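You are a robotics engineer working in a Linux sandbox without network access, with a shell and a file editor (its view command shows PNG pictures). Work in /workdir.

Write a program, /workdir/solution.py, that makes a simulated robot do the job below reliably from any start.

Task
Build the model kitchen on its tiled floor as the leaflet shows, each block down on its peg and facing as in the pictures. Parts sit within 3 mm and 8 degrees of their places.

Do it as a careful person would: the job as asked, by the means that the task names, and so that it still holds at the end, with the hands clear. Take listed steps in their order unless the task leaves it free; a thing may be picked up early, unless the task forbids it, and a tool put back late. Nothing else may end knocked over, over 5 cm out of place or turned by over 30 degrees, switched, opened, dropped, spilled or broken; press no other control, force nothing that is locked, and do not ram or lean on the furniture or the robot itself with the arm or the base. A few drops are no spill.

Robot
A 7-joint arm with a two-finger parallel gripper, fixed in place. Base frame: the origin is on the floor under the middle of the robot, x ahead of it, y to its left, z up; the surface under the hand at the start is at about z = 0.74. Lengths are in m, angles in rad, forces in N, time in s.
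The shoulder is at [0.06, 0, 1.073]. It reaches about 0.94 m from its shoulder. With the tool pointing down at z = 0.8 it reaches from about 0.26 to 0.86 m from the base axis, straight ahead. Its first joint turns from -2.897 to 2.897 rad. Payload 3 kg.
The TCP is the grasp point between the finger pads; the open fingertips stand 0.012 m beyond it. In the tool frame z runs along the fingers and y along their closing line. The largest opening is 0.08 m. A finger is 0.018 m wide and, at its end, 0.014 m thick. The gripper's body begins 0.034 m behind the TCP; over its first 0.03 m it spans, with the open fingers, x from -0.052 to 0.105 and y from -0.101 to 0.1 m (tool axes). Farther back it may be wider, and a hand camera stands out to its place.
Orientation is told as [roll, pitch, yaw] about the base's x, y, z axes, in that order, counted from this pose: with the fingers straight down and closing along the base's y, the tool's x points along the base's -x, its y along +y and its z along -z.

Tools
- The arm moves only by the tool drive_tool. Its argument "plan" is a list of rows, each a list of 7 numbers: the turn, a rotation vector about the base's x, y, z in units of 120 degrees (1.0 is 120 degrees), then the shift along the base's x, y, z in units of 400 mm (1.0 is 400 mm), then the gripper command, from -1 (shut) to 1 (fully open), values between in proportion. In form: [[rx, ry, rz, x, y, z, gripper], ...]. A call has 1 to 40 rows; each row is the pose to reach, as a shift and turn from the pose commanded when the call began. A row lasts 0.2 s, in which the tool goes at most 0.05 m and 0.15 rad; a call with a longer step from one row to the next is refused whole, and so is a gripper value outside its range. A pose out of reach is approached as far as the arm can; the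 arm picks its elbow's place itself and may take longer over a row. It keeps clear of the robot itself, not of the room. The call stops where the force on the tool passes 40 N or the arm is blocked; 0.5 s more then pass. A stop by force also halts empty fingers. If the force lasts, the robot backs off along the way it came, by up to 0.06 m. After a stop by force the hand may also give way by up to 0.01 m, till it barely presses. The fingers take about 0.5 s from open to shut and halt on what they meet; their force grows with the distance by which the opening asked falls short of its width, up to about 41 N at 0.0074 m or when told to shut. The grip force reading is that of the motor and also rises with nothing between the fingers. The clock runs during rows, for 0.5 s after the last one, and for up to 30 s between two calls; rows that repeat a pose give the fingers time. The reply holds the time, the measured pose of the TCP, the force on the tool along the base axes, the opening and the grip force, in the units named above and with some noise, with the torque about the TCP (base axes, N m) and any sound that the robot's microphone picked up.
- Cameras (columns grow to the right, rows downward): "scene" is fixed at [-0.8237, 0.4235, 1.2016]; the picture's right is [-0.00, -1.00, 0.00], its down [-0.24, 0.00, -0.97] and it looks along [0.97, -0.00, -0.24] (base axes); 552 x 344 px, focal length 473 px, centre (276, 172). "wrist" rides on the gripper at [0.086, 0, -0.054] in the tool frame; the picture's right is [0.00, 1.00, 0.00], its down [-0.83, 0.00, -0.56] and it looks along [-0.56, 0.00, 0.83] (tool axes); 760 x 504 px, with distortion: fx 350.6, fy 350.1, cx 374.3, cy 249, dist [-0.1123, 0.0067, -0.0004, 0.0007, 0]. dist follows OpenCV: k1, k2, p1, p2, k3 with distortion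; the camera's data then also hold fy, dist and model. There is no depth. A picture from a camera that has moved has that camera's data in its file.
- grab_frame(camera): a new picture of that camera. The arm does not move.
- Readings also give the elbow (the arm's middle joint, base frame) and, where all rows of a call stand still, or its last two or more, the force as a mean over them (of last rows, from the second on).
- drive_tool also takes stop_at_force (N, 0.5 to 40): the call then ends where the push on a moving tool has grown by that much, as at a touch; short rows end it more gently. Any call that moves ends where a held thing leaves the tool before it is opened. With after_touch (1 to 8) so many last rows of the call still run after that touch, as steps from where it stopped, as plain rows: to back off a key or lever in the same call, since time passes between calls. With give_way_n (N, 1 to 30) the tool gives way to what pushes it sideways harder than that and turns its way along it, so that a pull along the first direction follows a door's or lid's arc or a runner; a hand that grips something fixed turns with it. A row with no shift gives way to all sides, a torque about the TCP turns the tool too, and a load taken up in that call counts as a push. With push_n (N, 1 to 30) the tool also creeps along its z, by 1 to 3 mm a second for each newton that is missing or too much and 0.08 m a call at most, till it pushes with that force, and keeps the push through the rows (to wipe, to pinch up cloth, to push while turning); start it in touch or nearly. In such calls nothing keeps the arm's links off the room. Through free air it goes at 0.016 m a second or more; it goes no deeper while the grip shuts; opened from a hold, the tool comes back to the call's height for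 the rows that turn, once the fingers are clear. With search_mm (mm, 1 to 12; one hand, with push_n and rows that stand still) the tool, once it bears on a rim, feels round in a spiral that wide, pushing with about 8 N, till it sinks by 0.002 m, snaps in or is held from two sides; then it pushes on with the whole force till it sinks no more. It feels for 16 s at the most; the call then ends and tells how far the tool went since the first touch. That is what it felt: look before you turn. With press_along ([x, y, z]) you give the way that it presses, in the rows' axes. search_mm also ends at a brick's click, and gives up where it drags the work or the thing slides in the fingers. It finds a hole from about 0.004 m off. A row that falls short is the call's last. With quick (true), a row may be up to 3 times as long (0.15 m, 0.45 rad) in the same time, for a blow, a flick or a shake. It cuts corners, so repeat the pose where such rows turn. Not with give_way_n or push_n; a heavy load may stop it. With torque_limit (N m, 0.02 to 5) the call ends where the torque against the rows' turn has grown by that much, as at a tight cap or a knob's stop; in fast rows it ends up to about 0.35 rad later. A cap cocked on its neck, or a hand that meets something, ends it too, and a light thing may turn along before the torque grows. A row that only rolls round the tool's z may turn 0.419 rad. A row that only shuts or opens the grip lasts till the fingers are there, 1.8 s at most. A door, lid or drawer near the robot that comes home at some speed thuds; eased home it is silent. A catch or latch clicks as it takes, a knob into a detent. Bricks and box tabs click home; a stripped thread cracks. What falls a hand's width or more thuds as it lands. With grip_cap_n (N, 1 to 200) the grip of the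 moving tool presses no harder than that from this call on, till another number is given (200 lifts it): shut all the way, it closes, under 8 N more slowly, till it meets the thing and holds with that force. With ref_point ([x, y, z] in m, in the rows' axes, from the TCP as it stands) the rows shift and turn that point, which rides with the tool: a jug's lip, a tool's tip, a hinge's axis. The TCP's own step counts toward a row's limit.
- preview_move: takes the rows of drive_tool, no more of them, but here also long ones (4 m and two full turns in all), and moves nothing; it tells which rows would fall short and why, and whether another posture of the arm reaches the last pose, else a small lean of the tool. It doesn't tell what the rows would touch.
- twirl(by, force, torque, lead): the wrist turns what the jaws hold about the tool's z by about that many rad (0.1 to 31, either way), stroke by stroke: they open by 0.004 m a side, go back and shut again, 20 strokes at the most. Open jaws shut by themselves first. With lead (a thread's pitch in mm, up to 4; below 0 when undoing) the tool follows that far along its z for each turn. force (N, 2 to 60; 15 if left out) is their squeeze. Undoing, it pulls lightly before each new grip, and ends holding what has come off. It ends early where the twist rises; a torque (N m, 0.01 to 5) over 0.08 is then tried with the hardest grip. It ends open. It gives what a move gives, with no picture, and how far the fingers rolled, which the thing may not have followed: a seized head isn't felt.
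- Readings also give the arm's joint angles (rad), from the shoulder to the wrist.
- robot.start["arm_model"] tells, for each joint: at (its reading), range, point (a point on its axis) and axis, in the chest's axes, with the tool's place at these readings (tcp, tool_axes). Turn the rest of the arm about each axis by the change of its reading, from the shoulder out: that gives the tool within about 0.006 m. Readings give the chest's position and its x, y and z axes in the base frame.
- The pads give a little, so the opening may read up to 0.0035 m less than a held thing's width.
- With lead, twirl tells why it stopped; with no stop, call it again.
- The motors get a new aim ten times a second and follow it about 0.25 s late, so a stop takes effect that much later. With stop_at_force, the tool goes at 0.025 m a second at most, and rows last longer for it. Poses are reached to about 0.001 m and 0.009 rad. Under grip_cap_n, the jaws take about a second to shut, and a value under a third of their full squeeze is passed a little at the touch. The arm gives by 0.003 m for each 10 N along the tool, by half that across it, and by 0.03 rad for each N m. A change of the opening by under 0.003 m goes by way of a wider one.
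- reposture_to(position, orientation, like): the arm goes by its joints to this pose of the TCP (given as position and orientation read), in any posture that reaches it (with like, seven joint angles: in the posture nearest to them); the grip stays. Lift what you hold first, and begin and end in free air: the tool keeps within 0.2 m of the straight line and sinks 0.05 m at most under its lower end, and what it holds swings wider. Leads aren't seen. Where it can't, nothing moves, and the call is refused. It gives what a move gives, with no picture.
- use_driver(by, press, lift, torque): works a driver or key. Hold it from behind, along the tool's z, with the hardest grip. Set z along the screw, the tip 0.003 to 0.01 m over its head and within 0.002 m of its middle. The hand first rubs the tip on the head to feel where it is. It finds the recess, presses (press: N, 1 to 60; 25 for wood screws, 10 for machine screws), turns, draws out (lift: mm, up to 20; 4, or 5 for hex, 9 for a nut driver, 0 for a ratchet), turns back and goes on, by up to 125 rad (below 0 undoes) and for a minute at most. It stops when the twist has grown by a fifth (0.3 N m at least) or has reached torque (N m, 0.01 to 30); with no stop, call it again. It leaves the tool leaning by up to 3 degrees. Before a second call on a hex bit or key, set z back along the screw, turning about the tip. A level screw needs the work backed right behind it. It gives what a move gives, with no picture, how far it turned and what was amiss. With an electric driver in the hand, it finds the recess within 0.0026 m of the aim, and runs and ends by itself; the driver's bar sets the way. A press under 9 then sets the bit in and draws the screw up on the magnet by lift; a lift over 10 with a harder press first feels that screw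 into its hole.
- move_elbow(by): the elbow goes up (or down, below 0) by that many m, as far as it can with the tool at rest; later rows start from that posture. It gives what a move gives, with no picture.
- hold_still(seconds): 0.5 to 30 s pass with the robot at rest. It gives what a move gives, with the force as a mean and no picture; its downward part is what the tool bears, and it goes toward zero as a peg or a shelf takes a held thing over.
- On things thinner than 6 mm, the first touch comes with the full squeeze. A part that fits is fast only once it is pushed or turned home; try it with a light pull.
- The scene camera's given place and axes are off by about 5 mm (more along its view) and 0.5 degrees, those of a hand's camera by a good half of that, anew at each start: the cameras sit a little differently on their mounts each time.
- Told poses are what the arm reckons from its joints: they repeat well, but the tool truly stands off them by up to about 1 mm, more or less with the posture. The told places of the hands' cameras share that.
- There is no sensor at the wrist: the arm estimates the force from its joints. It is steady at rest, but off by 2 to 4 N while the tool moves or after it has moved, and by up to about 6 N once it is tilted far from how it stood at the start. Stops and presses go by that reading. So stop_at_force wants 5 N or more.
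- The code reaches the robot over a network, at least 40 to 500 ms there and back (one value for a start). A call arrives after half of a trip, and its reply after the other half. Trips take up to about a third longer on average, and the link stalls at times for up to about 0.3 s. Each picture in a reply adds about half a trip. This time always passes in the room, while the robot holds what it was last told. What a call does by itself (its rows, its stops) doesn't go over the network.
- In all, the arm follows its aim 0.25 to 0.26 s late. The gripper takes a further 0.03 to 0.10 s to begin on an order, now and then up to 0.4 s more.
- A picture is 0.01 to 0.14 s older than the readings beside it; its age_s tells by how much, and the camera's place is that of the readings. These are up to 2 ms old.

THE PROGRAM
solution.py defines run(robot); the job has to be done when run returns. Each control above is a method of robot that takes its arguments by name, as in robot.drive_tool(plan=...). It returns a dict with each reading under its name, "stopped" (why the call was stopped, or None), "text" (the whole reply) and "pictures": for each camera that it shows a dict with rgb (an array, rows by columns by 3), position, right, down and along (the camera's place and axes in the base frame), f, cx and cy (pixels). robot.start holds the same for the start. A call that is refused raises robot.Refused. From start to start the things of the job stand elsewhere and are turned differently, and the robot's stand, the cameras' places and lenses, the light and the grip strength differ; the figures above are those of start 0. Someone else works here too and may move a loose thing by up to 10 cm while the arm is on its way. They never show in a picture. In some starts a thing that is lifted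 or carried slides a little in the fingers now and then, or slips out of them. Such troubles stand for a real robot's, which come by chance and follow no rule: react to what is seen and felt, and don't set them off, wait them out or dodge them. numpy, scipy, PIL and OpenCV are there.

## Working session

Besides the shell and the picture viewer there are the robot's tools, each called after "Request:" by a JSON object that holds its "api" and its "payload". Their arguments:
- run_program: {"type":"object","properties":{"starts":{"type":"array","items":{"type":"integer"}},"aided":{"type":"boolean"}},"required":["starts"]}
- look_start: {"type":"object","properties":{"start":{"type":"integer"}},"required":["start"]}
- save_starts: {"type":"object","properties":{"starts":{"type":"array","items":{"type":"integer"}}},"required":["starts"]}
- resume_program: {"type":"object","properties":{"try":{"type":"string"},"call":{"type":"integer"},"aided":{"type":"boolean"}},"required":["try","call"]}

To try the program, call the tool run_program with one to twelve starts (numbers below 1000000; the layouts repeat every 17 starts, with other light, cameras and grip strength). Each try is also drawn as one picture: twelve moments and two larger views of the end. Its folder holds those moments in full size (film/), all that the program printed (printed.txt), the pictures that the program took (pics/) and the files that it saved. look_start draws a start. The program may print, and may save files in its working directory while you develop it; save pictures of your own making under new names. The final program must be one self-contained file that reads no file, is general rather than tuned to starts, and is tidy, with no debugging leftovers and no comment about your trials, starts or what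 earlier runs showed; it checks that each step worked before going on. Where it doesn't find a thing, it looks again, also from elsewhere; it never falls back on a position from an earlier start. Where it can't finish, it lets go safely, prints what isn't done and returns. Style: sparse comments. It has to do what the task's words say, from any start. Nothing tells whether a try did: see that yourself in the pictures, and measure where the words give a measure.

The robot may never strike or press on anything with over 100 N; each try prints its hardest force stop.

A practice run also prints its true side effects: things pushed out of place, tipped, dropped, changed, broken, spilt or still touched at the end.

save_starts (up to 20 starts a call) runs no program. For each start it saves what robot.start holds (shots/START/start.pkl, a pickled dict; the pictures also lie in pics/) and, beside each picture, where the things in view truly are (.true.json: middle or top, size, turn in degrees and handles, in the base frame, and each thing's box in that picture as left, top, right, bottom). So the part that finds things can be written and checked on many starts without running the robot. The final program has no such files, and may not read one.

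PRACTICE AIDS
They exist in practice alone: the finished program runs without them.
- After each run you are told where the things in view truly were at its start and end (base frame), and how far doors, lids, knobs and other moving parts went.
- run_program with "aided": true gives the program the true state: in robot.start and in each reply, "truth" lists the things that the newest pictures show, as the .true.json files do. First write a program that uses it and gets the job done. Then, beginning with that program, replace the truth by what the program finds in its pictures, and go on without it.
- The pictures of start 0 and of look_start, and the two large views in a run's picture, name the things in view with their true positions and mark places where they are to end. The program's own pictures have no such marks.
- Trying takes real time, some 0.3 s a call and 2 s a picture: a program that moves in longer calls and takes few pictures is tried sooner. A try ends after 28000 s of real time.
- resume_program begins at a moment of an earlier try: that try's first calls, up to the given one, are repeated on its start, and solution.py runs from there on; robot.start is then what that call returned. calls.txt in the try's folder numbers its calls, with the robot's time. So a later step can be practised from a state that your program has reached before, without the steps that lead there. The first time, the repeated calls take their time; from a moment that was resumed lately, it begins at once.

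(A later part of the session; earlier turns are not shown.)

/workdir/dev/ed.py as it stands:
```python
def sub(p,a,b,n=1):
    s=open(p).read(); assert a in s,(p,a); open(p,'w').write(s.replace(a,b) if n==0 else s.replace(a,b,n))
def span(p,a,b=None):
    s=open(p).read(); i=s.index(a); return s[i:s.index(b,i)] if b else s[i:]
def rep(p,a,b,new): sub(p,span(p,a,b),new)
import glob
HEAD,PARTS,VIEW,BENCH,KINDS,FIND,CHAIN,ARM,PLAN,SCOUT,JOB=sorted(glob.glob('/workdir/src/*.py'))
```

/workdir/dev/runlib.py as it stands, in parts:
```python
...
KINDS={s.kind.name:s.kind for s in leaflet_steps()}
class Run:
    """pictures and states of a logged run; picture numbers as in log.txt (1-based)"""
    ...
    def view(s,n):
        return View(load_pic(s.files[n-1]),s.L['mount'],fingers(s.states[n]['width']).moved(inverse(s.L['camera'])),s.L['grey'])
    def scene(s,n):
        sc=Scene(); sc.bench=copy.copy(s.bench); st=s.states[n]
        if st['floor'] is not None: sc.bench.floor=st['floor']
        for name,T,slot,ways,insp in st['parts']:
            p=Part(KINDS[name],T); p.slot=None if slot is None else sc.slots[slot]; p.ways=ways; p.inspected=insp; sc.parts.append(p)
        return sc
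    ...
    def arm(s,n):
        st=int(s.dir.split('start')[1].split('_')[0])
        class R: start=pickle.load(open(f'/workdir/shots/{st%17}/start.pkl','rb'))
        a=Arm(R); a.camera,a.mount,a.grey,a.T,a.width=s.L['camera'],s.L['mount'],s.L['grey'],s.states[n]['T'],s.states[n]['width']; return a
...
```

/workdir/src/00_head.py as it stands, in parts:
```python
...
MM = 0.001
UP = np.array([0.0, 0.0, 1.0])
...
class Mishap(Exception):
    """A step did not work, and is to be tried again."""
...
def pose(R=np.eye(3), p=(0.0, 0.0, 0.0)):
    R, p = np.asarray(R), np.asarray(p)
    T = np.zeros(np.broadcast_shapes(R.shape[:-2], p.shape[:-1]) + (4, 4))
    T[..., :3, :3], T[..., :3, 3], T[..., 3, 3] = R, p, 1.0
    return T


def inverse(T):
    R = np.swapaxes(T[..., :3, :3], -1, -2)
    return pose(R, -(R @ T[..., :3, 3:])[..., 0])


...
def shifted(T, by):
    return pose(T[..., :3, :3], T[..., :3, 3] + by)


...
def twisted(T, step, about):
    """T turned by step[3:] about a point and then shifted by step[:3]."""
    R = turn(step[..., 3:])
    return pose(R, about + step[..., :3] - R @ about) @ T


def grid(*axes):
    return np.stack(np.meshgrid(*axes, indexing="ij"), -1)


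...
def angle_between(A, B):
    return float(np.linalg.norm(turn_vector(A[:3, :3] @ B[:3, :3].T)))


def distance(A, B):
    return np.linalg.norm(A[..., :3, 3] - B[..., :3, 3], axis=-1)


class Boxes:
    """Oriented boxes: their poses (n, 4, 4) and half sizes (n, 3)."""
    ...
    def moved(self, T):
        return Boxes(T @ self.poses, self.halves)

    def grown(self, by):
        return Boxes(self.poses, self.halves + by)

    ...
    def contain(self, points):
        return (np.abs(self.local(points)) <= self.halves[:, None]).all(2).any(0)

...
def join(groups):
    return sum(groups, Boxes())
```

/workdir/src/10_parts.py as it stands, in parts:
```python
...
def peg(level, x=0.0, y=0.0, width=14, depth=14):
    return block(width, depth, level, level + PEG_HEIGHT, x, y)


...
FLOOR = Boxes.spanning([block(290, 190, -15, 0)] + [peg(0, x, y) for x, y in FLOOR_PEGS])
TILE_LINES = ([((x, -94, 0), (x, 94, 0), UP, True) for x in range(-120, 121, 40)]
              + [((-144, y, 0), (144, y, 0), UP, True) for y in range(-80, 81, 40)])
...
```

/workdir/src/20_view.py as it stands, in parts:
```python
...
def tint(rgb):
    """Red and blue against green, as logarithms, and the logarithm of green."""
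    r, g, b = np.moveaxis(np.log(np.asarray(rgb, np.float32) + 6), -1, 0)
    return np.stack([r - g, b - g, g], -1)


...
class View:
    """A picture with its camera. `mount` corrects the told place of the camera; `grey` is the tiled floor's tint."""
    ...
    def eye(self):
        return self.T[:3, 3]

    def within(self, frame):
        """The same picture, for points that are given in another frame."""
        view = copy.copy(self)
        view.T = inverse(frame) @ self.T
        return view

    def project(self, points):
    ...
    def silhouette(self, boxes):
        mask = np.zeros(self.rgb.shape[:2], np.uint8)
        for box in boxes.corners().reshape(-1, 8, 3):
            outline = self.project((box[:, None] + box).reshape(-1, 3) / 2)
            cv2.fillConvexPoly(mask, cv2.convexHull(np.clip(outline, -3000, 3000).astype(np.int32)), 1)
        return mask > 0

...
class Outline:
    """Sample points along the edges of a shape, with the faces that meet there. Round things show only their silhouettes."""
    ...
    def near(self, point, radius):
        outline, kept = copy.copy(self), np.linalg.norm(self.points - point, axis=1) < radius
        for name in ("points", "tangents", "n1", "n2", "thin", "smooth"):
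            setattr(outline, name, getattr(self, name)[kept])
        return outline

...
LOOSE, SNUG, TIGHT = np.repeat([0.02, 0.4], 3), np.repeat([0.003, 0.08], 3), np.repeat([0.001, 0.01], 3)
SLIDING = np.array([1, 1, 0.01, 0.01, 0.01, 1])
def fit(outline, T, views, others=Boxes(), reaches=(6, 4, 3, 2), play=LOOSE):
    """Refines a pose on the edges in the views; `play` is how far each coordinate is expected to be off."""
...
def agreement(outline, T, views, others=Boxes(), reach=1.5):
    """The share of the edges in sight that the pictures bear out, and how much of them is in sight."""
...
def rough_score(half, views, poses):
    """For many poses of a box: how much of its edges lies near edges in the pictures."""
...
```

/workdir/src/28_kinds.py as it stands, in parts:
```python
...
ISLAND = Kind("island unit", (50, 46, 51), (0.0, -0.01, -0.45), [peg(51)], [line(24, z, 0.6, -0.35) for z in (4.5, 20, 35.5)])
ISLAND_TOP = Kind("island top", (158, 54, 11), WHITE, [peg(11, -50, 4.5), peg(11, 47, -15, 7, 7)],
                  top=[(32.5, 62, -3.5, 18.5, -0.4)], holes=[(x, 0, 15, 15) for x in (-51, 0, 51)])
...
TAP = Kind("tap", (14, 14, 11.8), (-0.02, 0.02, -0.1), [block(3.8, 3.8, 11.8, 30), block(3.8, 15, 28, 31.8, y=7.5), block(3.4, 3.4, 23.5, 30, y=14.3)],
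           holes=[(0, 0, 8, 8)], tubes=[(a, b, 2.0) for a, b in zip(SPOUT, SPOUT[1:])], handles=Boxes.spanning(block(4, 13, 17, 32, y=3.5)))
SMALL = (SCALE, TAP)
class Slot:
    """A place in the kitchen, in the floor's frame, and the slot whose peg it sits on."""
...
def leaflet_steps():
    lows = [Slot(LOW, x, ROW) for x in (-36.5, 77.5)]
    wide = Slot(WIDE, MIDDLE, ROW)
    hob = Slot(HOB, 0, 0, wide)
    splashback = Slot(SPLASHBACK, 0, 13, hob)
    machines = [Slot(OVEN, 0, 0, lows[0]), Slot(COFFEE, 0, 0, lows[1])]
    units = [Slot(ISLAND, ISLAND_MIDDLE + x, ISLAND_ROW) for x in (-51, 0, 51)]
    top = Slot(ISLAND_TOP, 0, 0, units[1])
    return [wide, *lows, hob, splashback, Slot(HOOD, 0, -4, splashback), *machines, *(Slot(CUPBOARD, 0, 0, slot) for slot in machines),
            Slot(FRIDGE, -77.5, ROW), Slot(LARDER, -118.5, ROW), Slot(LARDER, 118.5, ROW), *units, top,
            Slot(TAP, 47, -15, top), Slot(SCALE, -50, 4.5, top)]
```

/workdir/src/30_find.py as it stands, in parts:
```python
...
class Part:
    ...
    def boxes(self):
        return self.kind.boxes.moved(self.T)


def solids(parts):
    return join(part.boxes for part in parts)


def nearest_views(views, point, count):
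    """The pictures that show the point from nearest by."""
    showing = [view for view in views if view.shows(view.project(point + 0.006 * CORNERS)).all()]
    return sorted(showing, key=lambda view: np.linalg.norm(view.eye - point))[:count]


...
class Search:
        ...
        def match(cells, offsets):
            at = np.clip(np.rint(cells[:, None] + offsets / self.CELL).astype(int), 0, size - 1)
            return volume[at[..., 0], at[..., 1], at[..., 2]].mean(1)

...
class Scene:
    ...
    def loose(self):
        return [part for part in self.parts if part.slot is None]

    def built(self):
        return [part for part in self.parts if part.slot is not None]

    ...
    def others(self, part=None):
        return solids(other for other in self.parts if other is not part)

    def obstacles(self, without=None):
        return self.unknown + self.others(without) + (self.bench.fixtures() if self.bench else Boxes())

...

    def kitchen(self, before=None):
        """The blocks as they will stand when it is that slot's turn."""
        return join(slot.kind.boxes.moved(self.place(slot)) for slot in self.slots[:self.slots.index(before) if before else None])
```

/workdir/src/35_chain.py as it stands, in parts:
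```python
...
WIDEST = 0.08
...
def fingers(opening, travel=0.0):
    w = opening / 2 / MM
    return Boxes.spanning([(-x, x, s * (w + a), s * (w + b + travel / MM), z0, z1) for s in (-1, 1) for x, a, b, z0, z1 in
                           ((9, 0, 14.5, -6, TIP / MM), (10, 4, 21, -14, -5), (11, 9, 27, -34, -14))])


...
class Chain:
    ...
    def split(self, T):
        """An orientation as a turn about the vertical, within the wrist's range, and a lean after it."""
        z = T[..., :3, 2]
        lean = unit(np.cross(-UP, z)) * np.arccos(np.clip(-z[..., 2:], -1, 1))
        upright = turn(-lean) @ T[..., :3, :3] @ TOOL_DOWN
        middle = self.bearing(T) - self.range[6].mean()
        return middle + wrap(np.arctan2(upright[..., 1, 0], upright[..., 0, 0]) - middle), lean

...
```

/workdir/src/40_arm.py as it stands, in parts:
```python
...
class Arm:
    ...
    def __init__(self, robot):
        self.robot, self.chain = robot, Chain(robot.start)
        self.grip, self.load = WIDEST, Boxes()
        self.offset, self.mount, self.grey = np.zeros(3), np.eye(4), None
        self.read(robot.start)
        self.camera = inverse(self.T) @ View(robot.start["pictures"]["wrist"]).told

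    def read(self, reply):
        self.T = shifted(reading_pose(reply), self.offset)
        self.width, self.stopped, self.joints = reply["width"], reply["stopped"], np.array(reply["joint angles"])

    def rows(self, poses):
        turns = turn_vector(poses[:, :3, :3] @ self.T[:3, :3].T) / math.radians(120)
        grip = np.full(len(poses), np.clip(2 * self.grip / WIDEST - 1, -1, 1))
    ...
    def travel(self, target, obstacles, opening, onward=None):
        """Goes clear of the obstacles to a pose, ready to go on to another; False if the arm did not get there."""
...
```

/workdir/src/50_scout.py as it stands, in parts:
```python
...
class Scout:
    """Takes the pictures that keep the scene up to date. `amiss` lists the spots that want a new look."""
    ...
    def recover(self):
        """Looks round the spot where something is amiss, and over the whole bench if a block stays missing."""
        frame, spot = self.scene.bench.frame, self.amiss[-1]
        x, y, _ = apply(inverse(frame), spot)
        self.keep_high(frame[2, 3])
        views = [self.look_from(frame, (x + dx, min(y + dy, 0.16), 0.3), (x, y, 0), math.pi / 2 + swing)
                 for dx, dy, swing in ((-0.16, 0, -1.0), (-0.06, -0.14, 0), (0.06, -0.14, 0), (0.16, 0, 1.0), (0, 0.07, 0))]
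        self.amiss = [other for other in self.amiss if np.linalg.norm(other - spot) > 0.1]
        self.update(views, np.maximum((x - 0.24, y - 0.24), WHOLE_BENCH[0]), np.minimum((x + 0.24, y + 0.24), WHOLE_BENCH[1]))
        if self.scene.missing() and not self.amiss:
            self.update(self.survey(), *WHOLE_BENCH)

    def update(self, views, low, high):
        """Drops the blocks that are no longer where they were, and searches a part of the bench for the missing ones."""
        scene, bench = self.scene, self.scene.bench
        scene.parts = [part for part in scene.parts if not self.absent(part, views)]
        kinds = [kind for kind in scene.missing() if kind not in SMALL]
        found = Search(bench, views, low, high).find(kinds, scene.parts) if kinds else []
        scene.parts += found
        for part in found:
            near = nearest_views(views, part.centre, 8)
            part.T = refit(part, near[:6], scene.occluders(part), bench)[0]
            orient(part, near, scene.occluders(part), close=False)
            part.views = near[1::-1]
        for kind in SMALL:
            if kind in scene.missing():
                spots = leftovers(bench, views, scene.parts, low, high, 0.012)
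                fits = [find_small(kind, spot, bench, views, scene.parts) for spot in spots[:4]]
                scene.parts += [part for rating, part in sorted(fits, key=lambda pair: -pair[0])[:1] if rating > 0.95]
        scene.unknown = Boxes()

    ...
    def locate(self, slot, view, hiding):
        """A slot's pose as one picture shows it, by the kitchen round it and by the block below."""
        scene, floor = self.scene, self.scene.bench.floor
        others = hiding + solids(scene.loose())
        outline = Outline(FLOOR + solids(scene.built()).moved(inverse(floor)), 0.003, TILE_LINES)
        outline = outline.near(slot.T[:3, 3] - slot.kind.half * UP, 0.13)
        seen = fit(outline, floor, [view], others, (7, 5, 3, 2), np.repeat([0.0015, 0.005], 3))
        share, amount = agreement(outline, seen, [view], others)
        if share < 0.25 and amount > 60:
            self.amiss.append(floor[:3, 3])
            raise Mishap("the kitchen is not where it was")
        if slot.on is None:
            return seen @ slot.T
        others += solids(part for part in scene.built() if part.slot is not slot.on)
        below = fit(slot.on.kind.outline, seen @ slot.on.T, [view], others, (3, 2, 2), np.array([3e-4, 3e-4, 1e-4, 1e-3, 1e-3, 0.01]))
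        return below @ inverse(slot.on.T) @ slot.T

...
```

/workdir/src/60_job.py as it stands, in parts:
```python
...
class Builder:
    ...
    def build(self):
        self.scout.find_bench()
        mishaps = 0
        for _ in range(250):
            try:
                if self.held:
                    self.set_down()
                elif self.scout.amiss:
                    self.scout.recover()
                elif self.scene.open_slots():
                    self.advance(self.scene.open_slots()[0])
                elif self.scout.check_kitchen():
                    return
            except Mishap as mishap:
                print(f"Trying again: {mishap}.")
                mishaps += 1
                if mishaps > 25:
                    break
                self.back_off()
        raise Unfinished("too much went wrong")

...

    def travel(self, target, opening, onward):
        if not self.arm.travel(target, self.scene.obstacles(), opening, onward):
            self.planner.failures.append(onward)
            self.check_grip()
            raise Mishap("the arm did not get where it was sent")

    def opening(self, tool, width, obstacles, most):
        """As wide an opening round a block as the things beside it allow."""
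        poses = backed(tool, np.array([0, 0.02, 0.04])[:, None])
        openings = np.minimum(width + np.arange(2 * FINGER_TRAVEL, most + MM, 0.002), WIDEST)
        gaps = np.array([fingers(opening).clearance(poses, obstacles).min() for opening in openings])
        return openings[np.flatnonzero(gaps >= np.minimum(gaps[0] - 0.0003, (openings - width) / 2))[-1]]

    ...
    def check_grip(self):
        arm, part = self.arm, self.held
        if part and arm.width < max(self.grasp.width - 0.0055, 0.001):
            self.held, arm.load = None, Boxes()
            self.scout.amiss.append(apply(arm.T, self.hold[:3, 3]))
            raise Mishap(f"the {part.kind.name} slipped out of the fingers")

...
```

View /workdir/pics/a.png

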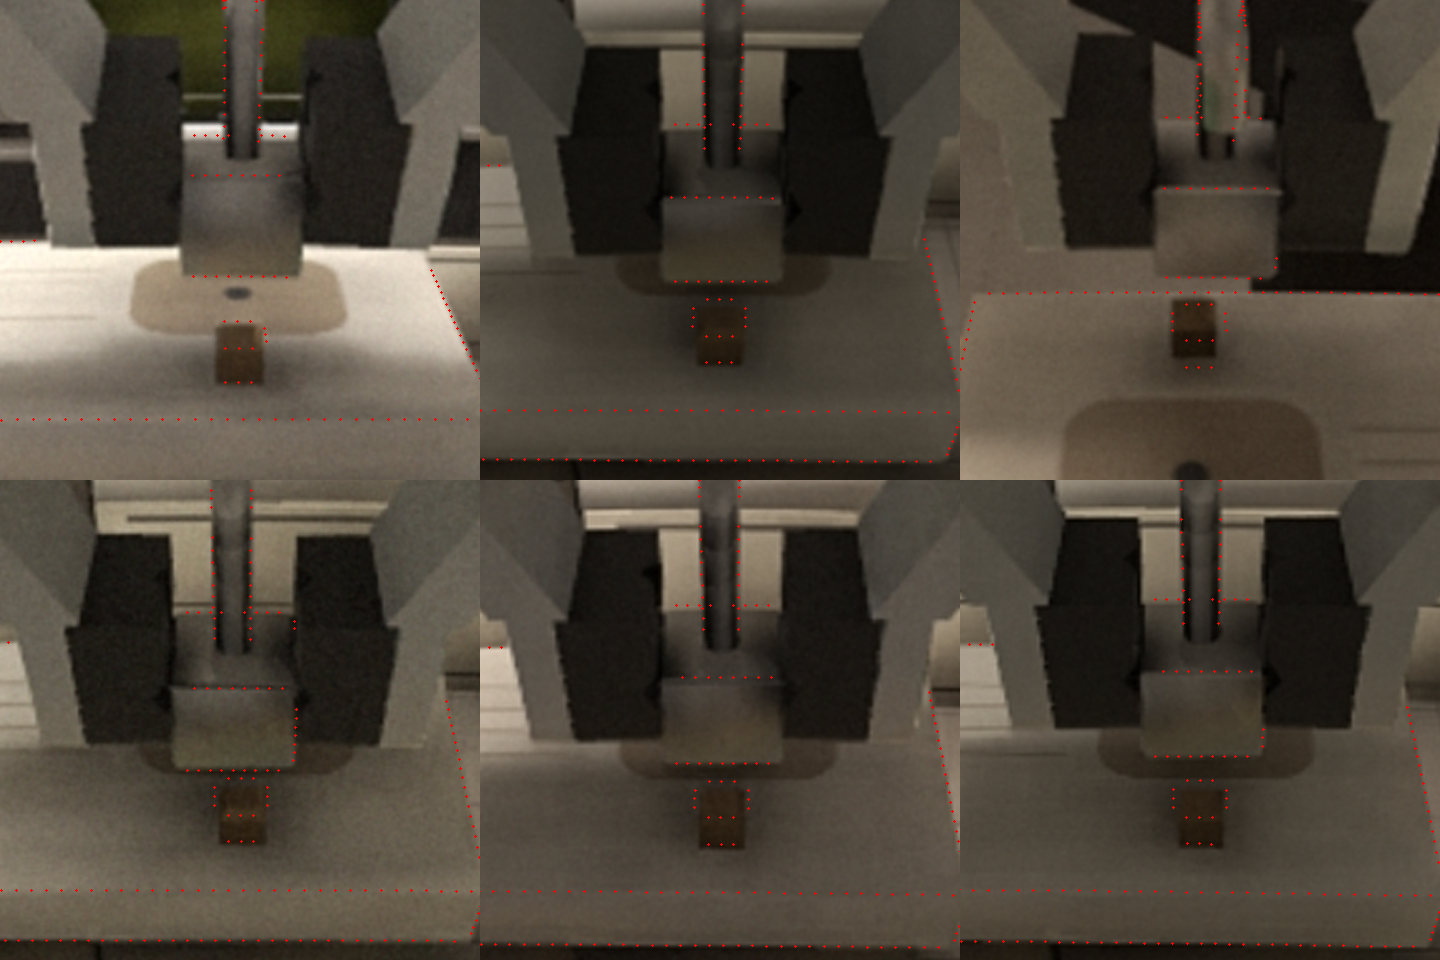

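```bash
cd /workdir; cat > dev/pegs.py <<'EOF'
exec(open('dev/runlib.py').read())
import re
from scipy.optimize import least_squares
data=collections.defaultdict(list)
for s in (51,52,54,55,56,58,62,63,65,66,67):
    R=Run(f'024_start{s}'); L=open(R.dir+'/log.txt').read().split('\n')
    for i,l in enumerate(L):
        if not(l.startswith('# put') and l.strip().endswith('slot')): continue
        nx=[x for x in L[i:i+12] if ' pic ' in x]
        if not nx: continue
        n=int(nx[0].split()[-1]); st=R.states[n]
        if not st['held']: continue
        xyz=np.array(eval(re.search(r'\((\S+) ',l).group(1)))/1000
        v=R.view(n); sc=R.scene(n); arm=R.arm(n); slot=min(sc.slots,key=lambda x:np.linalg.norm(x.T[:3,3]-xyz))
        load=slot.kind.boxes.moved(arm.T@st['hold'])
        try: G=Scout(arm,sc).locate(slot,v,load)
        except Mishap: continue
        F=G@pose(p=-slot.kind.half*UP)
        hole={'hood':(0,4,30,6),'splashback':(0,0,30,6),'tap':(0,0,7,7)}.get(slot.kind.name,(0,0,14,14))
        w=v.within(F); others=(load+sc.others()).moved(inverse(F)); others=others[~others.contain(np.array([[hole[0]*MM,hole[1]*MM,.002]]))&(np.linalg.norm(others.poses[:,:3,3]-(hole[0]*MM,hole[1]*MM,.0025),axis=1)>.002)] if 0 else others[np.linalg.norm(others.poses[:,:3,3]-(hole[0]*MM,hole[1]*MM,.0025),axis=1)>.003]
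        r=max(hole[2:])/2*MM+.008
        c=w.project(np.array([hole[0]*MM,hole[1]*MM,.003])); k=int(r*350/np.linalg.norm(w.eye))+2
        u0,v0=int(c[0])-k,int(c[1])-k
        if min(u0,v0)<0: continue
        sl=(slice(v0,v0+2*k),slice(u0,u0+2*k))
        warm=(tint(v.rgb[sl])@np.float32([1,-1,0]))
        ok=(v.free[sl]>0)&~cv2.dilate(np.uint8(w.silhouette(load.moved(inverse(F)))),np.ones((5,5)))[sl].astype(bool)
        data[slot.kind.name].append((s,n,w,(u0,v0,k),warm,ok,hole))
pickle.dump({k:[(s,n,dict(T=w.T,focal=w.focal,centre=w.centre,dist=w.dist),b,warm,ok,hole,w.rgb[b[1]:b[1]+2*b[2],b[0]:b[0]+2*b[2]].copy()) for s,n,w,b,warm,ok,hole in d] for k,d in data.items()},open('/tmp/pegs.pkl','wb'))
print({k:len(d) for k,d in data.items()})
EOF
time python3 dev/pegs.py
```

```text
{'wide drawer': 11, 'low drawer': 22, 'hob': 11, 'splashback': 11, 'hood': 11, 'oven': 11, 'coffee machine': 11, 'cupboard': 22, 'fridge': 11, 'larder': 21, 'island unit': 33, 'island top': 11, 'tap': 13, 'scale': 10}
real	0m18.921s
user	0m11.513s
sys	0m0.951s
```

```bash
cd /workdir; cat > dev/pegs2.py <<'EOF'
exec(open('dev/lib.py').read())
from scipy.optimize import minimize
D=pickle.load(open('/tmp/pegs.pkl','rb'))
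def prep(d):
    s,n,cam,b,warm,ok,hole,rgb=d; v=View.__new__(View); v.__dict__.update(cam); return v,b,warm,ok
def mask(v,b,p):
    x,y,w,dd,h,c=p; pts=[]
    for sx in(-1,1):
        for sy in(-1,1):
            pts+=[(x+sx*w/2,y+sy*dd/2,0),(x+sx*w/2,y+sy*dd/2,h-c),(x+sx*(w/2-c),y+sy*(dd/2-c),h)]
    uv=(v.project(np.array(pts)*MM)-b[:2]+.5)*4-.5
    m=np.zeros((8*b[2],8*b[2]),np.uint8); cv2.fillConvexPoly(m,cv2.convexHull(np.int32(uv*16)),255,cv2.LINE_AA,4)
    m=cv2.resize(m,None,fx=.25,fy=.25,interpolation=cv2.INTER_AREA).astype(np.float32)/255
    return cv2.GaussianBlur(m,(0,0),.8)
def cost(P,p):
    v,b,warm,ok=P
    if warm.shape!=(2*b[2],)*2 or ok.sum()<100: return 0
    m=mask(v,b,p)[ok]; w=warm[ok]
    return 1-np.corrcoef(m,w)[0,1] if m.std()>0 else 1
for name in sys.argv[1:]:
    d=D[name]; Ps=[prep(x) for x in d]; hole=d[0][6]
    def f(q): return sum(cost(P,(*q,min(1,q[2]/8))) for P in Ps)
    r=minimize(f,[*hole,6],method='Nelder-Mead',options=dict(initial_simplex=np.vstack([np.r_[hole,6],np.r_[hole,6]-np.eye(5)*.8]),xatol=.02,fatol=1e-4))
    print(name,np.round(r.x,2),round(r.fun/len(Ps),3))
    o=[]
    for P,x in zip(Ps,d):
        rr=minimize(lambda q:cost(P,(*q,*r.x[2:],min(1,r.x[2]/8))),r.x[:2],method='Nelder-Mead',options=dict(initial_simplex=np.vstack([r.x[:2],r.x[:2]+np.eye(2)*.5]),xatol=.02))
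        az=math.degrees(math.atan2(P[0].eye[1],P[0].eye[0]))
        o.append(f'{x[0]}@{az:.0f}:({rr.x[0]:.1f},{rr.x[1]:.1f}|{rr.fun:.2f})')
    print('   ',' '.join(o[:14]))
EOF
time python3 dev/pegs2.py tap scale "wide drawer" hob splashback hood oven cupboard "island top"
```

```text
tap [ 0.25 -1.04  5.7   5.64  5.69] 0.09
    51@90:(0.3,-1.3|0.10) 52@-92:(0.2,-1.0|0.10) 54@-89:(0.2,-1.2|0.09) 55@-91:(0.2,-1.1|0.06) 56@-12:(-0.3,-0.7|0.07) 58@88:(0.6,-1.2|0.13) 62@92:(0.2,-1.1|0.12) 63@-89:(0.1,-0.7|0.02) 65@91:(0.8,-1.0|0.12) 65@-90:(0.1,-0.9|0.06) 66@-90:(0.1,-1.2|0.04) 66@-89:(0.3,-1.1|0.05) 67@-89:(0.1,-1.3|0.07)
scale [ 0.08  1.02 14.48 16.97  1.01] 0.047
    51@-91:(-0.2,0.9|0.03) 52@-93:(-0.0,1.0|0.03) 54@-91:(-0.2,0.8|0.03) 56@-91:(1.1,0.8|0.03) 58@-94:(0.0,0.7|0.03) 62@-90:(-0.1,1.1|0.03) 63@-90:(0.0,1.0|0.02) 65@-89:(-0.0,1.2|0.04) 66@-89:(-0.1,1.3|0.04) 67@-88:(1.2,0.9|0.03)
wide drawer [ 0.18 -2.48 14.21 15.71  5.85] 0.155
    51@0:(0.2,-2.5|0.00) 52@-2:(0.2,-2.5|0.00) 54@-0:(0.2,-2.5|0.00) 55@-1:(0.2,-2.5|0.00) 56@179:(0.2,-2.5|0.00) 58@-1:(0.2,-2.5|0.00) 62@-89:(-0.4,-2.4|0.46) 63@-90:(0.4,-2.6|0.23) 65@1:(0.2,-2.5|0.00) 66@92:(0.2,-2.5|1.00) 67@1:(0.2,-2.5|0.00)
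hob [-0.05 -0.16 14.29 14.32  5.37] 0.023
    51@2:(-0.1,-0.2|0.00) 52@-3:(-0.1,-0.2|0.00) 54@-180:(-0.1,-0.2|0.00) 55@-91:(0.0,-0.2|0.20) 56@-1:(-0.1,-0.2|0.00) 58@-2:(-0.1,-0.2|0.00) 62@91:(-0.1,-0.2|0.05) 63@1:(-0.1,-0.2|0.00) 65@1:(-0.1,-0.2|0.00) 66@1:(-0.1,-0.2|0.00) 67@-179:(-0.1,-0.2|0.00)
splashback [-0.07 -0.21 27.86  5.82  5.25] 0.87
    51@0:(-0.1,-0.2|1.00) 52@177:(-0.1,-0.2|1.00) 54@-0:(-0.1,-0.2|1.00) 55@-2:(-0.1,-0.2|1.00) 56@179:(-0.1,-0.2|1.00) 58@-1:(-0.1,-0.2|1.00) 62@1:(-0.1,-0.2|1.00) 63@-90:(-0.0,-0.1|0.26) 65@-179:(-0.1,-0.2|1.00) 66@-88:(-0.1,-0.3|0.31) 67@-179:(-0.1,-0.2|1.00)
hood [ 2.22  9.39 34.15  2.64  0.67] 0.846
    51@-90:(2.2,9.4|1.00) 52@177:(-16.6,0.3|0.58) 54@-0:(8.0,7.3|0.54) 55@-92:(2.2,9.4|1.00) 56@0:(8.9,8.4|0.54) 58@-2:(9.7,7.1|0.55) 62@91:(-0.9,9.4|0.86) 63@-90:(2.2,9.4|1.00) 65@2:(8.9,3.8|0.55) 66@92:(-2.8,9.8|0.73) 67@-179:(-9.2,6.0|0.54)
oven [-1.32  0.88 12.94 16.66  5.3 ] 0.946
    51@-180:(-1.3,0.9|1.00) 52@179:(-1.3,0.9|1.00) 54@-0:(0.3,-13.8|0.41) 55@-2:(10.9,12.0|0.12) 56@-1:(-0.0,4.3|0.87) 58@179:(-1.3,0.9|1.00) 62@-1:(-0.0,4.0|0.94) 63@3:(-1.8,2.0|0.76) 65@-179:(-1.3,0.9|1.00) 66@-95:(-1.3,0.9|1.00) 67@-179:(-1.3,0.9|1.00)
cupboard [-0.26  0.12 14.39 13.9   5.14] 0.589
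    51@179:(0.1,0.2|0.29) 51@1:(-0.3,-0.0|0.35) 52@179:(-14.8,6.5|0.24) 52@-3:(-0.3,0.7|0.88) 54@-179:(-10.4,9.1|0.17) 54@-1:(-0.5,-0.1|0.08) 55@179:(-0.3,0.1|1.00) 55@177:(-0.3,0.1|0.00) 56@-179:(-9.9,6.6|0.35) 56@-1:(-0.3,0.1|0.00) 58@179:(-0.4,-0.1|0.57) 58@-2:(0.1,-0.2|0.22) 62@-179:(-13.1,6.0|0.33) 62@-1:(-0.3,0.1|1.00)
island top [ 0.  0. 14. 14.  6.] 0.364
    51@-8:(0.0,0.0|0.00) 52@-11:(0.0,0.0|1.00) 54@-9:(0.0,0.0|0.00) 55@-10:(0.0,0.0|0.00) 56@-10:(0.0,0.0|0.00) 58@-10:(0.0,0.0|0.00) 62@-10:(0.0,0.0|1.00) 63@-10:(0.0,0.0|1.00) 65@-8:(0.0,0.0|0.00) 66@-9:(0.0,0.0|0.00) 67@-9:(0.0,0.0|1.00)
real	0m5.699s
user	0m3.556s
sys	0m0.067s
```

```bash
cd /workdir; cat > dev/lowers.py <<'EOF'
import glob,re,collections,sys
st=collections.defaultdict(list)
for f in sorted(glob.glob(f'runs/{sys.argv[1]}_start*/log.txt')):
    kind=None;slot=False
    for l in open(f):
        if l.startswith('# take'): kind=re.search(r'<([a-z ]+) \(',l).group(1)
        if l.startswith('# put'): slot=l.strip().endswith('slot'); st[kind].append([]) if slot else 0
        if l.startswith('# lower') and slot: st[kind][-1].append(float(l.split('=> ')[1].split()[0])*1000)
for k,v in st.items(): print(k,len(v),'first',[round(x[0],1) for x in v if len(x)==1][:40],'multi',[[round(y,1) for y in x] for x in v if len(x)>1])
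EOF
python3 dev/lowers.py 024
```

```text
wide drawer 12 first [-0.2, 0.4, 0.1, -0.2, -0.4, -0.4, -0.3, 0.1, -0.0, -0.2, -0.0, -0.5] multi []
low drawer 25 first [-0.8, 0.2, 0.1, 0.1, -0.3, 0.0, 0.2, -0.2, -0.4, 0.0, -0.7, -0.4, -0.1, 0.0, 0.0, 0.1, 0.2, -0.6, -0.4, -0.1, -0.1] multi [[4.3, 0.3], [3.9, 4.4, -0.5], [4.2, 4.3, -0.3]]
hob 12 first [-0.5, -0.2, 0.6, -0.5, -0.9, 0.5, -0.5, -0.4, -0.6] multi [[4.5, 4.2, -0.1], [5.5, -0.4], [4.5, -0.3]]
splashback 12 first [0.0, -0.7, 0.2, 0.3, -0.3, -0.6, -0.1, -0.2, 0.0] multi [[6.1, 0.0], [6.3, 6.3, -0.2], [6.7, 0.1]]
hood 12 first [0.5, 0.4, 0.4, -0.7, 0.5, 0.4, 0.1, -0.1, -0.2, 0.4, 0.4, 0.5] multi []
oven 12 first [0.2, -0.0, -0.4, -0.4, -0.6, 0.5, 0.4, -0.5, -1.0, 0.4, -0.1, 0.2] multi []
coffee machine 12 first [0.2, 0.5, 0.3, 0.3, 0.4, 0.2, 0.1, 0.1, 0.3, 0.0, -0.4, -0.6] multi []
cupboard 25 first [0.0, 0.5, -0.0, 0.9, 0.4, 0.8, -0.0, 1.0, 0.6, 1.0, 0.7, 0.6, 0.6, -0.4, 0.1, -0.1, -0.2, 0.0, 0.3, 0.7, 0.8, 0.4, 0.4, -0.0] multi []
fridge 12 first [-0.2, 0.5, 0.3, -0.0, 0.4, 0.3, 0.5, 0.0, -0.0, 0.4, 0.7, 0.2] multi []
larder 25 first [0.2, 0.2, 0.0, 0.1, 0.5, 0.4, -0.2, 0.1, 0.3, 0.5, 0.3, -0.0, 0.6, 0.0, 0.1, 0.3, 0.3, 0.3, 0.6, 0.5, 0.4, 0.2, 0.2, 0.1] multi []
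island unit 39 first [-0.4, -0.5, 0.3, 0.1, -0.6, 0.5, -0.5, -0.7, -0.0, -0.1, -0.7, 0.3, -0.2, -0.6, -0.4, 0.3, -0.4, 0.4, -0.4, -0.6, -0.4, -0.6, -0.8, 0.4, 0.2, -0.5, -0.4, -0.4, -0.7, -0.0, -0.3, -0.1, -0.0] multi []
island top 11 first [0.0, 0.1, -0.0, -0.2, 0.1, 0.0, -0.6, -0.2, 0.0, -0.4, -0.9] multi []
tap 13 first [0.8, 0.1, 0.3] multi [[5.7, 6.7, 1.0], [6.4, 6.8, 0.9], [5.1, 4.0, -2.1], [6.1, 6.2, 1.2], [5.7, 0.2], [5.1, 4.6, 4.6, 4.5], [6.7, 5.7, 0.2], [5.3, 5.5, 0.9], [4.5, 0.0], [6.3, 6.4, 0.2]]
scale 10 first [0.2, 0.4, 0.0, -0.1, 0.3, -0.1, 0.9, 0.3] multi [[4.8, 0.1], [4.8, 0.2]]
```

```bash
cd /workdir; cat > dev/seats.py <<'EOF'
import glob,re,collections,sys,numpy as np
st=collections.defaultdict(list); lo=collections.defaultdict(list)
for f in sorted(glob.glob(f'runs/{sys.argv[1]}_start*/log.txt')):
    for l in open(f):
        m=re.match(r'# misfit <([a-z ]+) \((\S+) .*=> \((\S+) y(\S+) .*\) (\S+) ',l)
        if m and float(m[5])>.55: a=np.array(eval(m[2])); st[(m[1],m[2])].append(np.array(eval(m[3]))-a)
for k,v in st.items(): print(k,len(v),np.round(np.median(v,0),2),np.round(np.std(v,0),2))
EOF
python3 dev/seats.py 024; grep -h -B3 -A12 -E "^# lower .* => 0.00(4|5|6)" runs/024_start*/log.txt | grep -E "^# (lower|check_hold|put)" | grep -v -E "\(1[5-8]\.[0-9],-6" | cut -c1-130 | head -70
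```

```text
('wide drawer', '20.5,62.0,26.0') 12 [-0.1   0.   -0.45] [0.21 0.27 0.22]
('low drawer', '-36.5,62.0,16.5') 12 [ 0.1   0.15 -0.5 ] [0.27 0.21 0.22]
('low drawer', '77.5,62.0,16.5') 12 [-0.25  0.05 -0.7 ] [0.38 0.23 0.31]
('hob', '20.5,62.0,57.0') 22 [-0.1  0.2 -0.5] [0.37 0.41 0.19]
('splashback', '20.5,75.0,79.0') 12 [-0.05 -0.3  -0.45] [0.42 0.25 0.32]
('hood', '20.5,71.0,114.0') 23 [ 0.   0.1 -0.1] [0.22 0.63 0.34]
('oven', '-36.5,62.0,68.0') 12 [ 0.1  0.1 -0.4] [0.39 0.36 0.12]
('coffee machine', '77.5,62.0,68.0') 12 [-0.3   0.05 -0.45] [0.53 0.33 0.23]
('cupboard', '-36.5,62.0,125.0') 22 [ 0.    0.15 -0.3 ] [0.31 0.37 0.29]
('cupboard', '77.5,62.0,125.0') 22 [-0.15 -0.1   0.  ] [0.22 0.43 0.37]
('fridge', '-77.5,62.0,73.5') 22 [ 0.5 -0.1 -0.5] [0.57 0.28 0.53]
('larder', '-118.5,62.0,73.5') 23 [ 0.2  0.4 -0.4] [0.8  0.3  0.45]
('larder', '118.5,62.0,73.5') 22 [-0.4   0.05 -0.1 ] [0.34 0.28 0.32]
('island unit', '-81.5,-50.0,25.5') 11 [ 0.   0.4 -0.8] [0.27 0.24 0.14]
('island unit', '-30.5,-50.0,25.5') 11 [ 0.2  0.1 -0.9] [0.22 0.15 0.15]
('island unit', '20.5,-50.0,25.5') 11 [-0.3  0.1 -0.8] [0.27 0.24 0.18]
('island top', '-30.5,-50.0,56.5') 21 [ 0.  -0.2 -0.4] [0.22 0.25 0.36]
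('tap', '16.5,-65.0,67.9') 24 [ 0.2 -0.5  0.5] [0.68 0.3  0.83]
('scale', '-80.5,-45.5,66.8') 16 [0.1  0.   0.05] [0.26 0.25 0.38]
('scale', '-80.5,-45.5,66.9') 4 [-0.2  0.  -0.1] [0.25 0.38 0.26]
# check_hold  =>  share 0.74 d [-0.2 -0.3 -0.9] rot [ 0.   1.9 -0.1]
# check_hold  =>  share 0.77 d [-0.1 -0.2 -0.9] rot [-0.   2.1 -0.1]
# lower (-36.4,62.3,17.1 y0.0 t0.1) => 0.0043 (-36.4,63.1,21.5 y-0.1 t0.4)
# check_hold  =>  share 0.75 d [-0.4  0.4  0.4] rot [-0.1  0.8 -0.1]
# lower (-36.3,62.3,17.0 y-0.0 t0.1) => 0.0003 (-35.7,62.2,17.2 y-0.1 t0.4)
# lower (20.5,62.7,57.2 y-0.0 t0.3) => 0.0045 (20.4,63.3,61.7 y0.1 t0.2)
# check_hold  =>  share 0.86 d [-0.3  0.4  0.9] rot [ 0.2 -0.4 -0.1]
# lower (20.3,62.5,57.1 y-0.0 t0.3) => 0.0042 (20.4,62.3,61.3 y-0.4 t0.3)
# check_hold  =>  share 0.86 d [-0.3  0.4  0.9] rot [ 0.2 -0.4 -0.1]
# lower (20.7,62.4,57.2 y0.3 t0.3) => -0.0001 (20.8,62.6,57.1 y-0.0 t0.3)
# check_hold  =>  share 0.86 d [ 0.4  0.  -1.9] rot [ 0.1  1.1 -0.2]
# check_hold  =>  share 0.86 d [ 0.4  0.  -1.8] rot [ 0.1  1.2 -0.2]
# lower (21.1,61.3,57.4 y-0.3 t0.3) => 0.0055 (21.3,61.9,63.0 y0.1 t0.6)
# check_hold  =>  share 0.74 d [-1.2  0.5  0.2] rot [-0.1 -0.4  0.2]
# lower (21.0,61.4,57.5 y-0.1 t0.2) => -0.0004 (20.3,61.3,57.1 y0.2 t0.4)
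# lower (19.7,75.9,79.1 y0.3 t0.4) => 0.0061 (19.7,76.3,85.2 y0.2 t0.5)
# check_hold  =>  share 0.80 d [-1.4  0.6  0.6] rot [-0.  -1.   0.1]
# lower (19.9,75.9,79.1 y0.2 t0.4) => 0.0000 (20.1,75.7,79.1 y0.2 t0.6)
# check_hold  =>  share 0.77 d [-0.8  0.7  0.1] rot [-0.2 -0.8  0. ]
# check_hold  =>  share 0.75 d [-1.   0.7  0.3] rot [-0.3 -0.6  0.1]
# check_hold  =>  share 0.76 d [ 0.   0.4 -1.3] rot [ 0.   1.1 -0.1]
# check_hold  =>  share 0.78 d [ 0.   0.4 -1.3] rot [-0.   1.2 -0.2]
# lower (77.8,61.6,17.5 y0.0 t0.2) => 0.0044 (77.4,60.6,22.0 y-0.1 t0.2)
# check_hold  =>  share 0.75 d [-0.4  0.2 -0. ] rot [ 0.1 -0.5 -0.3]
# lower (77.7,61.5,17.6 y0.1 t0.2) => -0.0005 (76.5,62.2,17.1 y-0.1 t0.3)
# lower (20.3,75.6,79.8 y-180.0 t0.1) => 0.0063 (20.4,76.7,86.1 y179.8 t0.3)
# check_hold  =>  share 0.80 d [-3.1  0.2 -1.2] rot [-0.2 -5.8  0.1]
# lower (20.5,75.1,80.0 y179.6 t0.1) => 0.0063 (20.6,76.2,86.3 y179.7 t0.6)
# check_hold  =>  share 0.82 d [-3.   0.2 -1.2] rot [-0.2 -5.7  0.2]
# lower (20.5,75.0,79.9 y179.6 t0.1) => -0.0002 (19.8,71.7,79.8 y179.4 t0.5)
# lower (240.4,120.5,10.5 y180.0 t0.0) => 0.0066 (239.6,132.2,17.1 y-179.7 t2.2)
# check_hold  =>  share 0.72 d [0.3 0.5 0.5] rot [ 0.3 -0.2 -0.1]
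# put (240.5,-19.5,10.5 y120.0 t0.0) None 0.0150
# check_hold  =>  share 0.72 d [0.2 0.5 0.4] rot [ 0.3  0.5 -0.1]
# check_hold  =>  share 0.81 d [ 0.1  0.6 -1.2] rot [-0.1  2.   0.2]
# lower (-79.9,-44.8,67.3 y-179.8 t0.1) => 0.0048 (-80.0,-44.6,72.1 y-179.9 t0.4)
# check_hold  =>  share 0.55 d [-1.1 -0.5  0.2] rot [ 0.1  0.2 -0.1]
# lower (-80.0,-44.8,67.3 y-179.9 t0.2) => 0.0001 (-80.1,-44.4,67.4 y179.7 t0.5)
# lower (20.6,76.2,78.7 y-179.8 t0.4) => 0.0067 (19.8,76.6,85.4 y-179.6 t0.5)
# check_hold  =>  share 0.80 d [-2.2  0.6 -1.2] rot [ 0.3 -0.4  0.1]
# lower (20.3,76.1,78.9 y-179.9 t0.4) => 0.0001 (20.6,76.5,79.1 y-179.7 t0.5)
# check_hold  =>  share 0.63 d [-1.5  0.1  0.1] rot [-0.   4.3 -0. ]
# check_hold  =>  share 0.65 d [-1.4  0.2  0. ] rot [-0.   4.1 -0. ]
# check_hold  =>  share 0.72 d [-1.3  0.3 -0.1] rot [-0.   3.7 -0. ]
# check_hold  =>  share 0.65 d [-1.1  0.3 -0.2] rot [-0.1  4.  -0. ]
# put (169.1,-69.5,-9.1 y-120.0 t0.0) None 0.0150
# check_hold  =>  share 0.71 d [-1.   0.3 -0.2] rot [-0.1  4.  -0. ]
# check_hold  =>  share 0.84 d [-0.   0.8 -0.1] rot [-0.   1.2 -0. ]
# check_hold  =>  share 0.82 d [-0.1  0.8  0. ] rot [-0.   1.7 -0.1]
# check_hold  =>  share 0.86 d [-0.7  0.7 -0.2] rot [ 0.1 -1.1 -0. ]
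# check_hold  =>  share 0.87 d [-0.6  0.7 -0.4] rot [ 0.  -1.6  0. ]
# check_hold  =>  share 0.83 d [-0.8  0.9 -0.8] rot [ 0.3 -0.8 -0.1]
# lower (78.0,61.8,16.9 y0.0 t0.1) => 0.0042 (78.3,62.2,21.0 y-0.2 t0.4)
# check_hold  =>  share 0.71 d [-0.4  0.2 -0.7] rot [ 0.1  0.8 -0.1]
# lower (78.2,61.9,17.0 y0.0 t0.1) => 0.0043 (78.4,62.2,21.3 y0.2 t0.2)
# check_hold  =>  share 0.71 d [-0.5  0.2 -0.6] rot [ 0.1  0.5 -0. ]
# lower (78.1,61.9,16.9 y0.1 t0.0) => -0.0003 (78.0,62.4,16.6 y0.1 t0.7)
# lower (19.9,62.8,56.9 y0.1 t0.4) => 0.0045 (20.1,63.4,61.5 y0.4 t0.8)
# check_hold  =>  share 0.80 d [-0.1  0.3  0.8] rot [ 0.1 -0.5  0. ]
# lower (20.0,62.7,57.2 y0.1 t0.5) => -0.0003 (20.8,63.1,56.9 y0.3 t0.7)
# check_hold  =>  share 0.83 d [-0.6  0.3 -0.3] rot [ 0.1  0.3 -0.1]
# check_hold  =>  share 0.84 d [-0.9  0.3 -0.2] rot [ 0.   0.2 -0.1]
# lower (-81.2,-45.1,67.1 y0.2 t0.3) => 0.0048 (-81.0,-44.8,71.9 y0.2 t0.2)
# check_hold  =>  share 0.69 d [-0.4  0.3 -0.4] rot [ 0.1 -0.2 -0.1]
# lower (-81.1,-45.2,67.2 y0.0 t0.3) => 0.0002 (-81.2,-45.6,67.4 y-0.3 t0.3)
```

```bash
cd /workdir; cat > /tmp/e2.py <<'EOF'
exec(open('dev/ed.py').read())
sub(KINDS,"peg(11, 47, -15, 7, 7)","peg(11, 47.2, -16, 6, 6)")
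sub(KINDS,"Slot(TAP, 47, -15, top)","Slot(TAP, 47.2, -16, top)")
sub(KINDS,"holes=[(0, 0, 8, 8)]","holes=[(0, 0, 7, 7)]")
sub(ARM,"        self.grip, self.load = WIDEST, Boxes()\n","        self.grip, self.load, self.thud = WIDEST, Boxes(), False\n")
sub(ARM,'''np.array(reply["joint angles"])

''','''np.array(reply["joint angles"])
        self.thud |= "thud" in str(reply.get("heard"))

''')
sub(JOB,'''            try:
                if self.held:
''','''            if self.arm.thud:
                self.arm.thud = False
                self.scout.amiss.insert(0, self.scene.bench.floor[:3, 3])
            try:
                if self.held:
''')
rep(JOB,"    def travel(self, target, opening, onward):","    def opening(",'''    def travel(self, target, opening, onward):
        arm = self.arm
        if not arm.travel(target, self.scene.obstacles(), opening, onward):
            self.check_grip()
            self.planner.failures.append(onward)
            if arm.stopped:
                self.scene.unknown += (fingers(arm.width) + arm.load).moved(arm.T).grown(0.01)
                self.scout.amiss.append(arm.T[:3, 3])
            raise Mishap("the arm did not get where it was sent")

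''')
sub(SCOUT,'''        self.amiss = [other for other in self.amiss if np.linalg.norm(other - spot) > 0.1]
''','''        self.amiss = [other for other in self.amiss if np.linalg.norm((other - spot)[:2]) > 0.1]
        self.follow_floor(views)
''')
sub(SCOUT,'''    def update(self, views, low, high):''','''    def follow_floor(self, views):
        """Finds the tiled floor anew, with what is built on it, if it has been shifted."""
        scene, floor = self.scene, self.scene.bench.floor
        outline, others, views = scene.outline(), solids(scene.loose()), nearest_views(views, floor[:3, 3], 5)
        if len(views) < 2:
            return

        def rated(T, reaches):
            T = fit(outline, T, views, others, reaches, SNUG * SLIDING)
            return agreement(outline, T, views, others)[0], T

        share, found = rated(floor, (5, 3, 2))
        if share < 0.4:
            shifts = np.arange(-0.12, 0.121, 0.006)
            poses = twisted(floor, grid(shifts, shifts, [0], [0], [0], np.arange(-0.6, 0.61, 0.04)).reshape(-1, 6), floor[:3, 3])
            scores = rough_score(FLOOR.halves[0], views, poses @ FLOOR.poses[0])
            other = max((rated(T, (10, 7, 5, 3, 2)) for T in poses[np.argsort(-scores)[:30]]), key=lambda pair: pair[0])
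            found = other[1] if other[0] > share + 0.15 else floor
        if distance(found, floor) > 0.002 or angle_between(found, floor) > 0.015:
            scene.bench.floor = found
            for part in scene.built():
                part.T = found @ inverse(floor) @ part.T

    def update(self, views, low, high):''')
sub(SCOUT,'''        outline = Outline(FLOOR + solids(scene.built()).moved(inverse(floor)), 0.003, TILE_LINES)
        outline = outline.near(slot.T[:3, 3] - slot.kind.half * UP, 0.13)
''','''        outline = scene.outline().near(slot.T[:3, 3] - slot.kind.half * UP, 0.13)
''')
sub(FIND,'''    def kitchen(self, before=None):''','''    def outline(self):
        """The edges of the floor and of what is built on it, in the floor's frame."""
        return Outline(FLOOR + solids(self.built()).moved(inverse(self.bench.floor)), 0.003, TILE_LINES)

    def kitchen(self, before=None):''')
EOF
python3 /tmp/e2.py && cat > dev/floor.py <<'EOF'
exec(open('dev/runlib.py').read())
import re
rng=np.random.default_rng(1)
for s in (54,58,67,60,62):
    R=Run(f'024_start{s}'); L=open(R.dir+'/log.txt').read().split('\n')
    for i,l in enumerate(L):
        if not l.startswith('# recover'): continue
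        ns=[int(x.split()[-1]) for x in L[i:i+40] if ' pic ' in x][:5]
        views=[R.view(n) for n in ns]; out=[]
        for d in (0,.004,.03,.09):
            sc=R.scene(ns[0]); true=sc.bench.floor; a=rng.uniform(0,6.3)
            M=twisted(np.eye(4),np.r_[d*np.cos(a),d*np.sin(a),0,0,0,rng.uniform(-3,3)*d],true[:3,3])
            sc.bench.floor=M@true
            for p in sc.built(): p.T=M@p.T
            t=time.time(); Scout(R.arm(ns[0]),sc).follow_floor(views)
            out.append(f'{d}:{distance(sc.bench.floor,true)*1000:.1f}mm/{time.time()-t:.0f}s')
        sc=R.scene(ns[0]); V=nearest_views(views,true[:3,3],5)
        print(s,ns[0],len(sc.built()),len(V),np.round(agreement(sc.outline(),true,V,solids(sc.loose())),2),*out,flush=True)
EOF
python3 dev/floor.py; cat /tmp/o1 /tmp/o2 | cut -c1-300
```

```text
54 31 1 5 [   0.72 4349.5 ] 0:0.0mm/0s 0.004:0.2mm/0s 0.03:0.2mm/13s 0.09:0.2mm/10s
54 50 2 5 [   0.72 5022.  ] 0:0.0mm/0s 0.004:0.3mm/0s 0.03:0.3mm/15s 0.09:0.4mm/17s
54 133 11 3 [   0.63 2825.5 ] 0:0.0mm/0s 0.004:1.1mm/12s 0.03:0.9mm/14s 0.09:1.3mm/9s
54 154 11 3 [   0.62 2740.5 ] 0:0.0mm/0s 0.004:1.2mm/0s 0.03:1.0mm/15s 0.09:1.4mm/8s
58 33 0 5 [   0.61 4416.5 ] 0:0.0mm/0s 0.004:0.8mm/0s 0.03:0.8mm/15s 0.09:0.8mm/13s
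58 80 6 1 [  0.59 836.5 ] 0:0.0mm/0s 0.004:4.0mm/0s 0.03:30.0mm/0s 0.09:90.0mm/0s
58 154 14 5 [   0.64 7293.5 ] 0:0.0mm/0s 0.004:0.4mm/0s 0.03:0.5mm/28s 0.09:0.5mm/29s
67 90 8 5 [   0.72 5652.  ] 0:0.0mm/0s 0.004:0.2mm/0s 0.03:0.1mm/18s 0.09:0.2mm/18s
67 156 17 3 [   0.57 1881.  ] 0:0.0mm/0s 0.004:1.5mm/10s 0.03:1.5mm/11s 0.09:1.5mm/10s
60 27 0 2 [   0.56 1215.5 ] 0:0.0mm/0s 0.004:2.0mm/0s 0.03:30.0mm/0s 0.09:90.0mm/0s
62 126 15 2 [   0.59 2381.5 ] 0:0.0mm/0s 0.004:0.8mm/0s 0.03:1.0mm/8s 0.09:0.8mm/11s
62 141 16 0 [0. 0.] 0:0.0mm/0s 0.004:4.0mm/0s 0.03:30.0mm/0s 0.09:0.8mm/7s
62 147 16 1 [  0.59 529.  ] 0:0.0mm/0s 0.004:4.0mm/0s 0.03:30.0mm/0s 0.09:90.0mm/0s
17 82s ! isl>(-570,-80):6.8/0/0 spl:3.4/15/15 isl>(239,0):0.9/0/0 isl>(-180,-79):9.3/16/30 islP:7.7/0/0 isl:4.4/0/0 sca>(219,-9):5.6/19/30
19 49s wid>(2,0):2.7/30/41 low>(-277,-39):1.8/13/30 fri>(542,-79):5.4/15/15 fri:4.2/30/60 isl>(62,-49):7.1/15/15 islP:6.1/0/0 isl>(-247,110)P:15.1/15/15 isl:4.0/0/0 sca>(-227,50):4.4/15/15
21 136s ! isl>(240,-39):5.6/0/0 hob:3.1/0/0 ove>(-259,50):3.5/27/45 spl>(540,-89):10.8/0/0 spl>(90,-49):4.8/30/60 fri>(510,60):2.7/15/67 lar>(190,40):2.0/7/45 isl>(390,40):0.9/0/0 isl>(220,40):1.3/15/15 lar>(550,-49):8.6/30/30 lar:4.2/30/60 isl>(70,-49):6.8/0/0 islP:6.3/0/0 isl:4.0/0/0 tap>(210,-9):
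23 91s cof>(177,-51):1.9/0/0 isl>(67,-52):7.1/15/15 islP:6.2/0/0 isl>(-302,-34):2.0/2/15 isl:4.5/0/0
18 82s ! isl>(-589,-69):6.8/0/0 hob>(-509,20)P:9.7/15/15 lar>(110,170):1.9/30/30 isl>(60,-49):6.7/0/0 islP:6.0/0/0 isl>(300,-19):1.8/4/15 isl:4.4/0/0 tap:3.6/15/15 sca>(210,-39):6.3/30/30
20 81s ! isl>(251,-39):7.0/0/0 hoo>(-388,-79):7.5/0/0 hoo>(-398,-79):3.6/30/60 ove>(-118,160):1.7/0/0 cof>(-388,160):3.2/45/45 isl>(271,100):1.4/15/15 isl>(-178,-39):9.4/30/30 islP:8.2/0/0 isl>(401,-69):1.9/0/0 isl:4.1/0/0 tap>(381,20):9.5/0/0 tap>(381,20):5.1/30/42 sca:5.0/17/0
22 96s ! isl>(-571,-89):7.4/0/0 ! sca>(178,-79):5.0/0/0 low>(-191,-29):1.7/0/0 cof>(-351,130):1.5/15/15 isl>(28,-9):7.1/0/0 islP:5.6/0/0 isl>(378,50):1.9/1/15 isl:4.4/0/0 tap:4.9/15/15
24 97s ! isl>(240,20)P:15.2/0/0 ! tap>(160,-79)H:4.6/0/0 low>(-119,150):1.5/0/0 low>(100,-29):3.4/15/15 ove>(-349,70):7.2/0/0 ove>(-349,70):2.8/30/60 isl>(-199,-59):1.1/15/15 isl>(70,-49):8.0/30/30 islP:6.3/0/0 isl:4.0/0/0 sca:5.6/15/15
```

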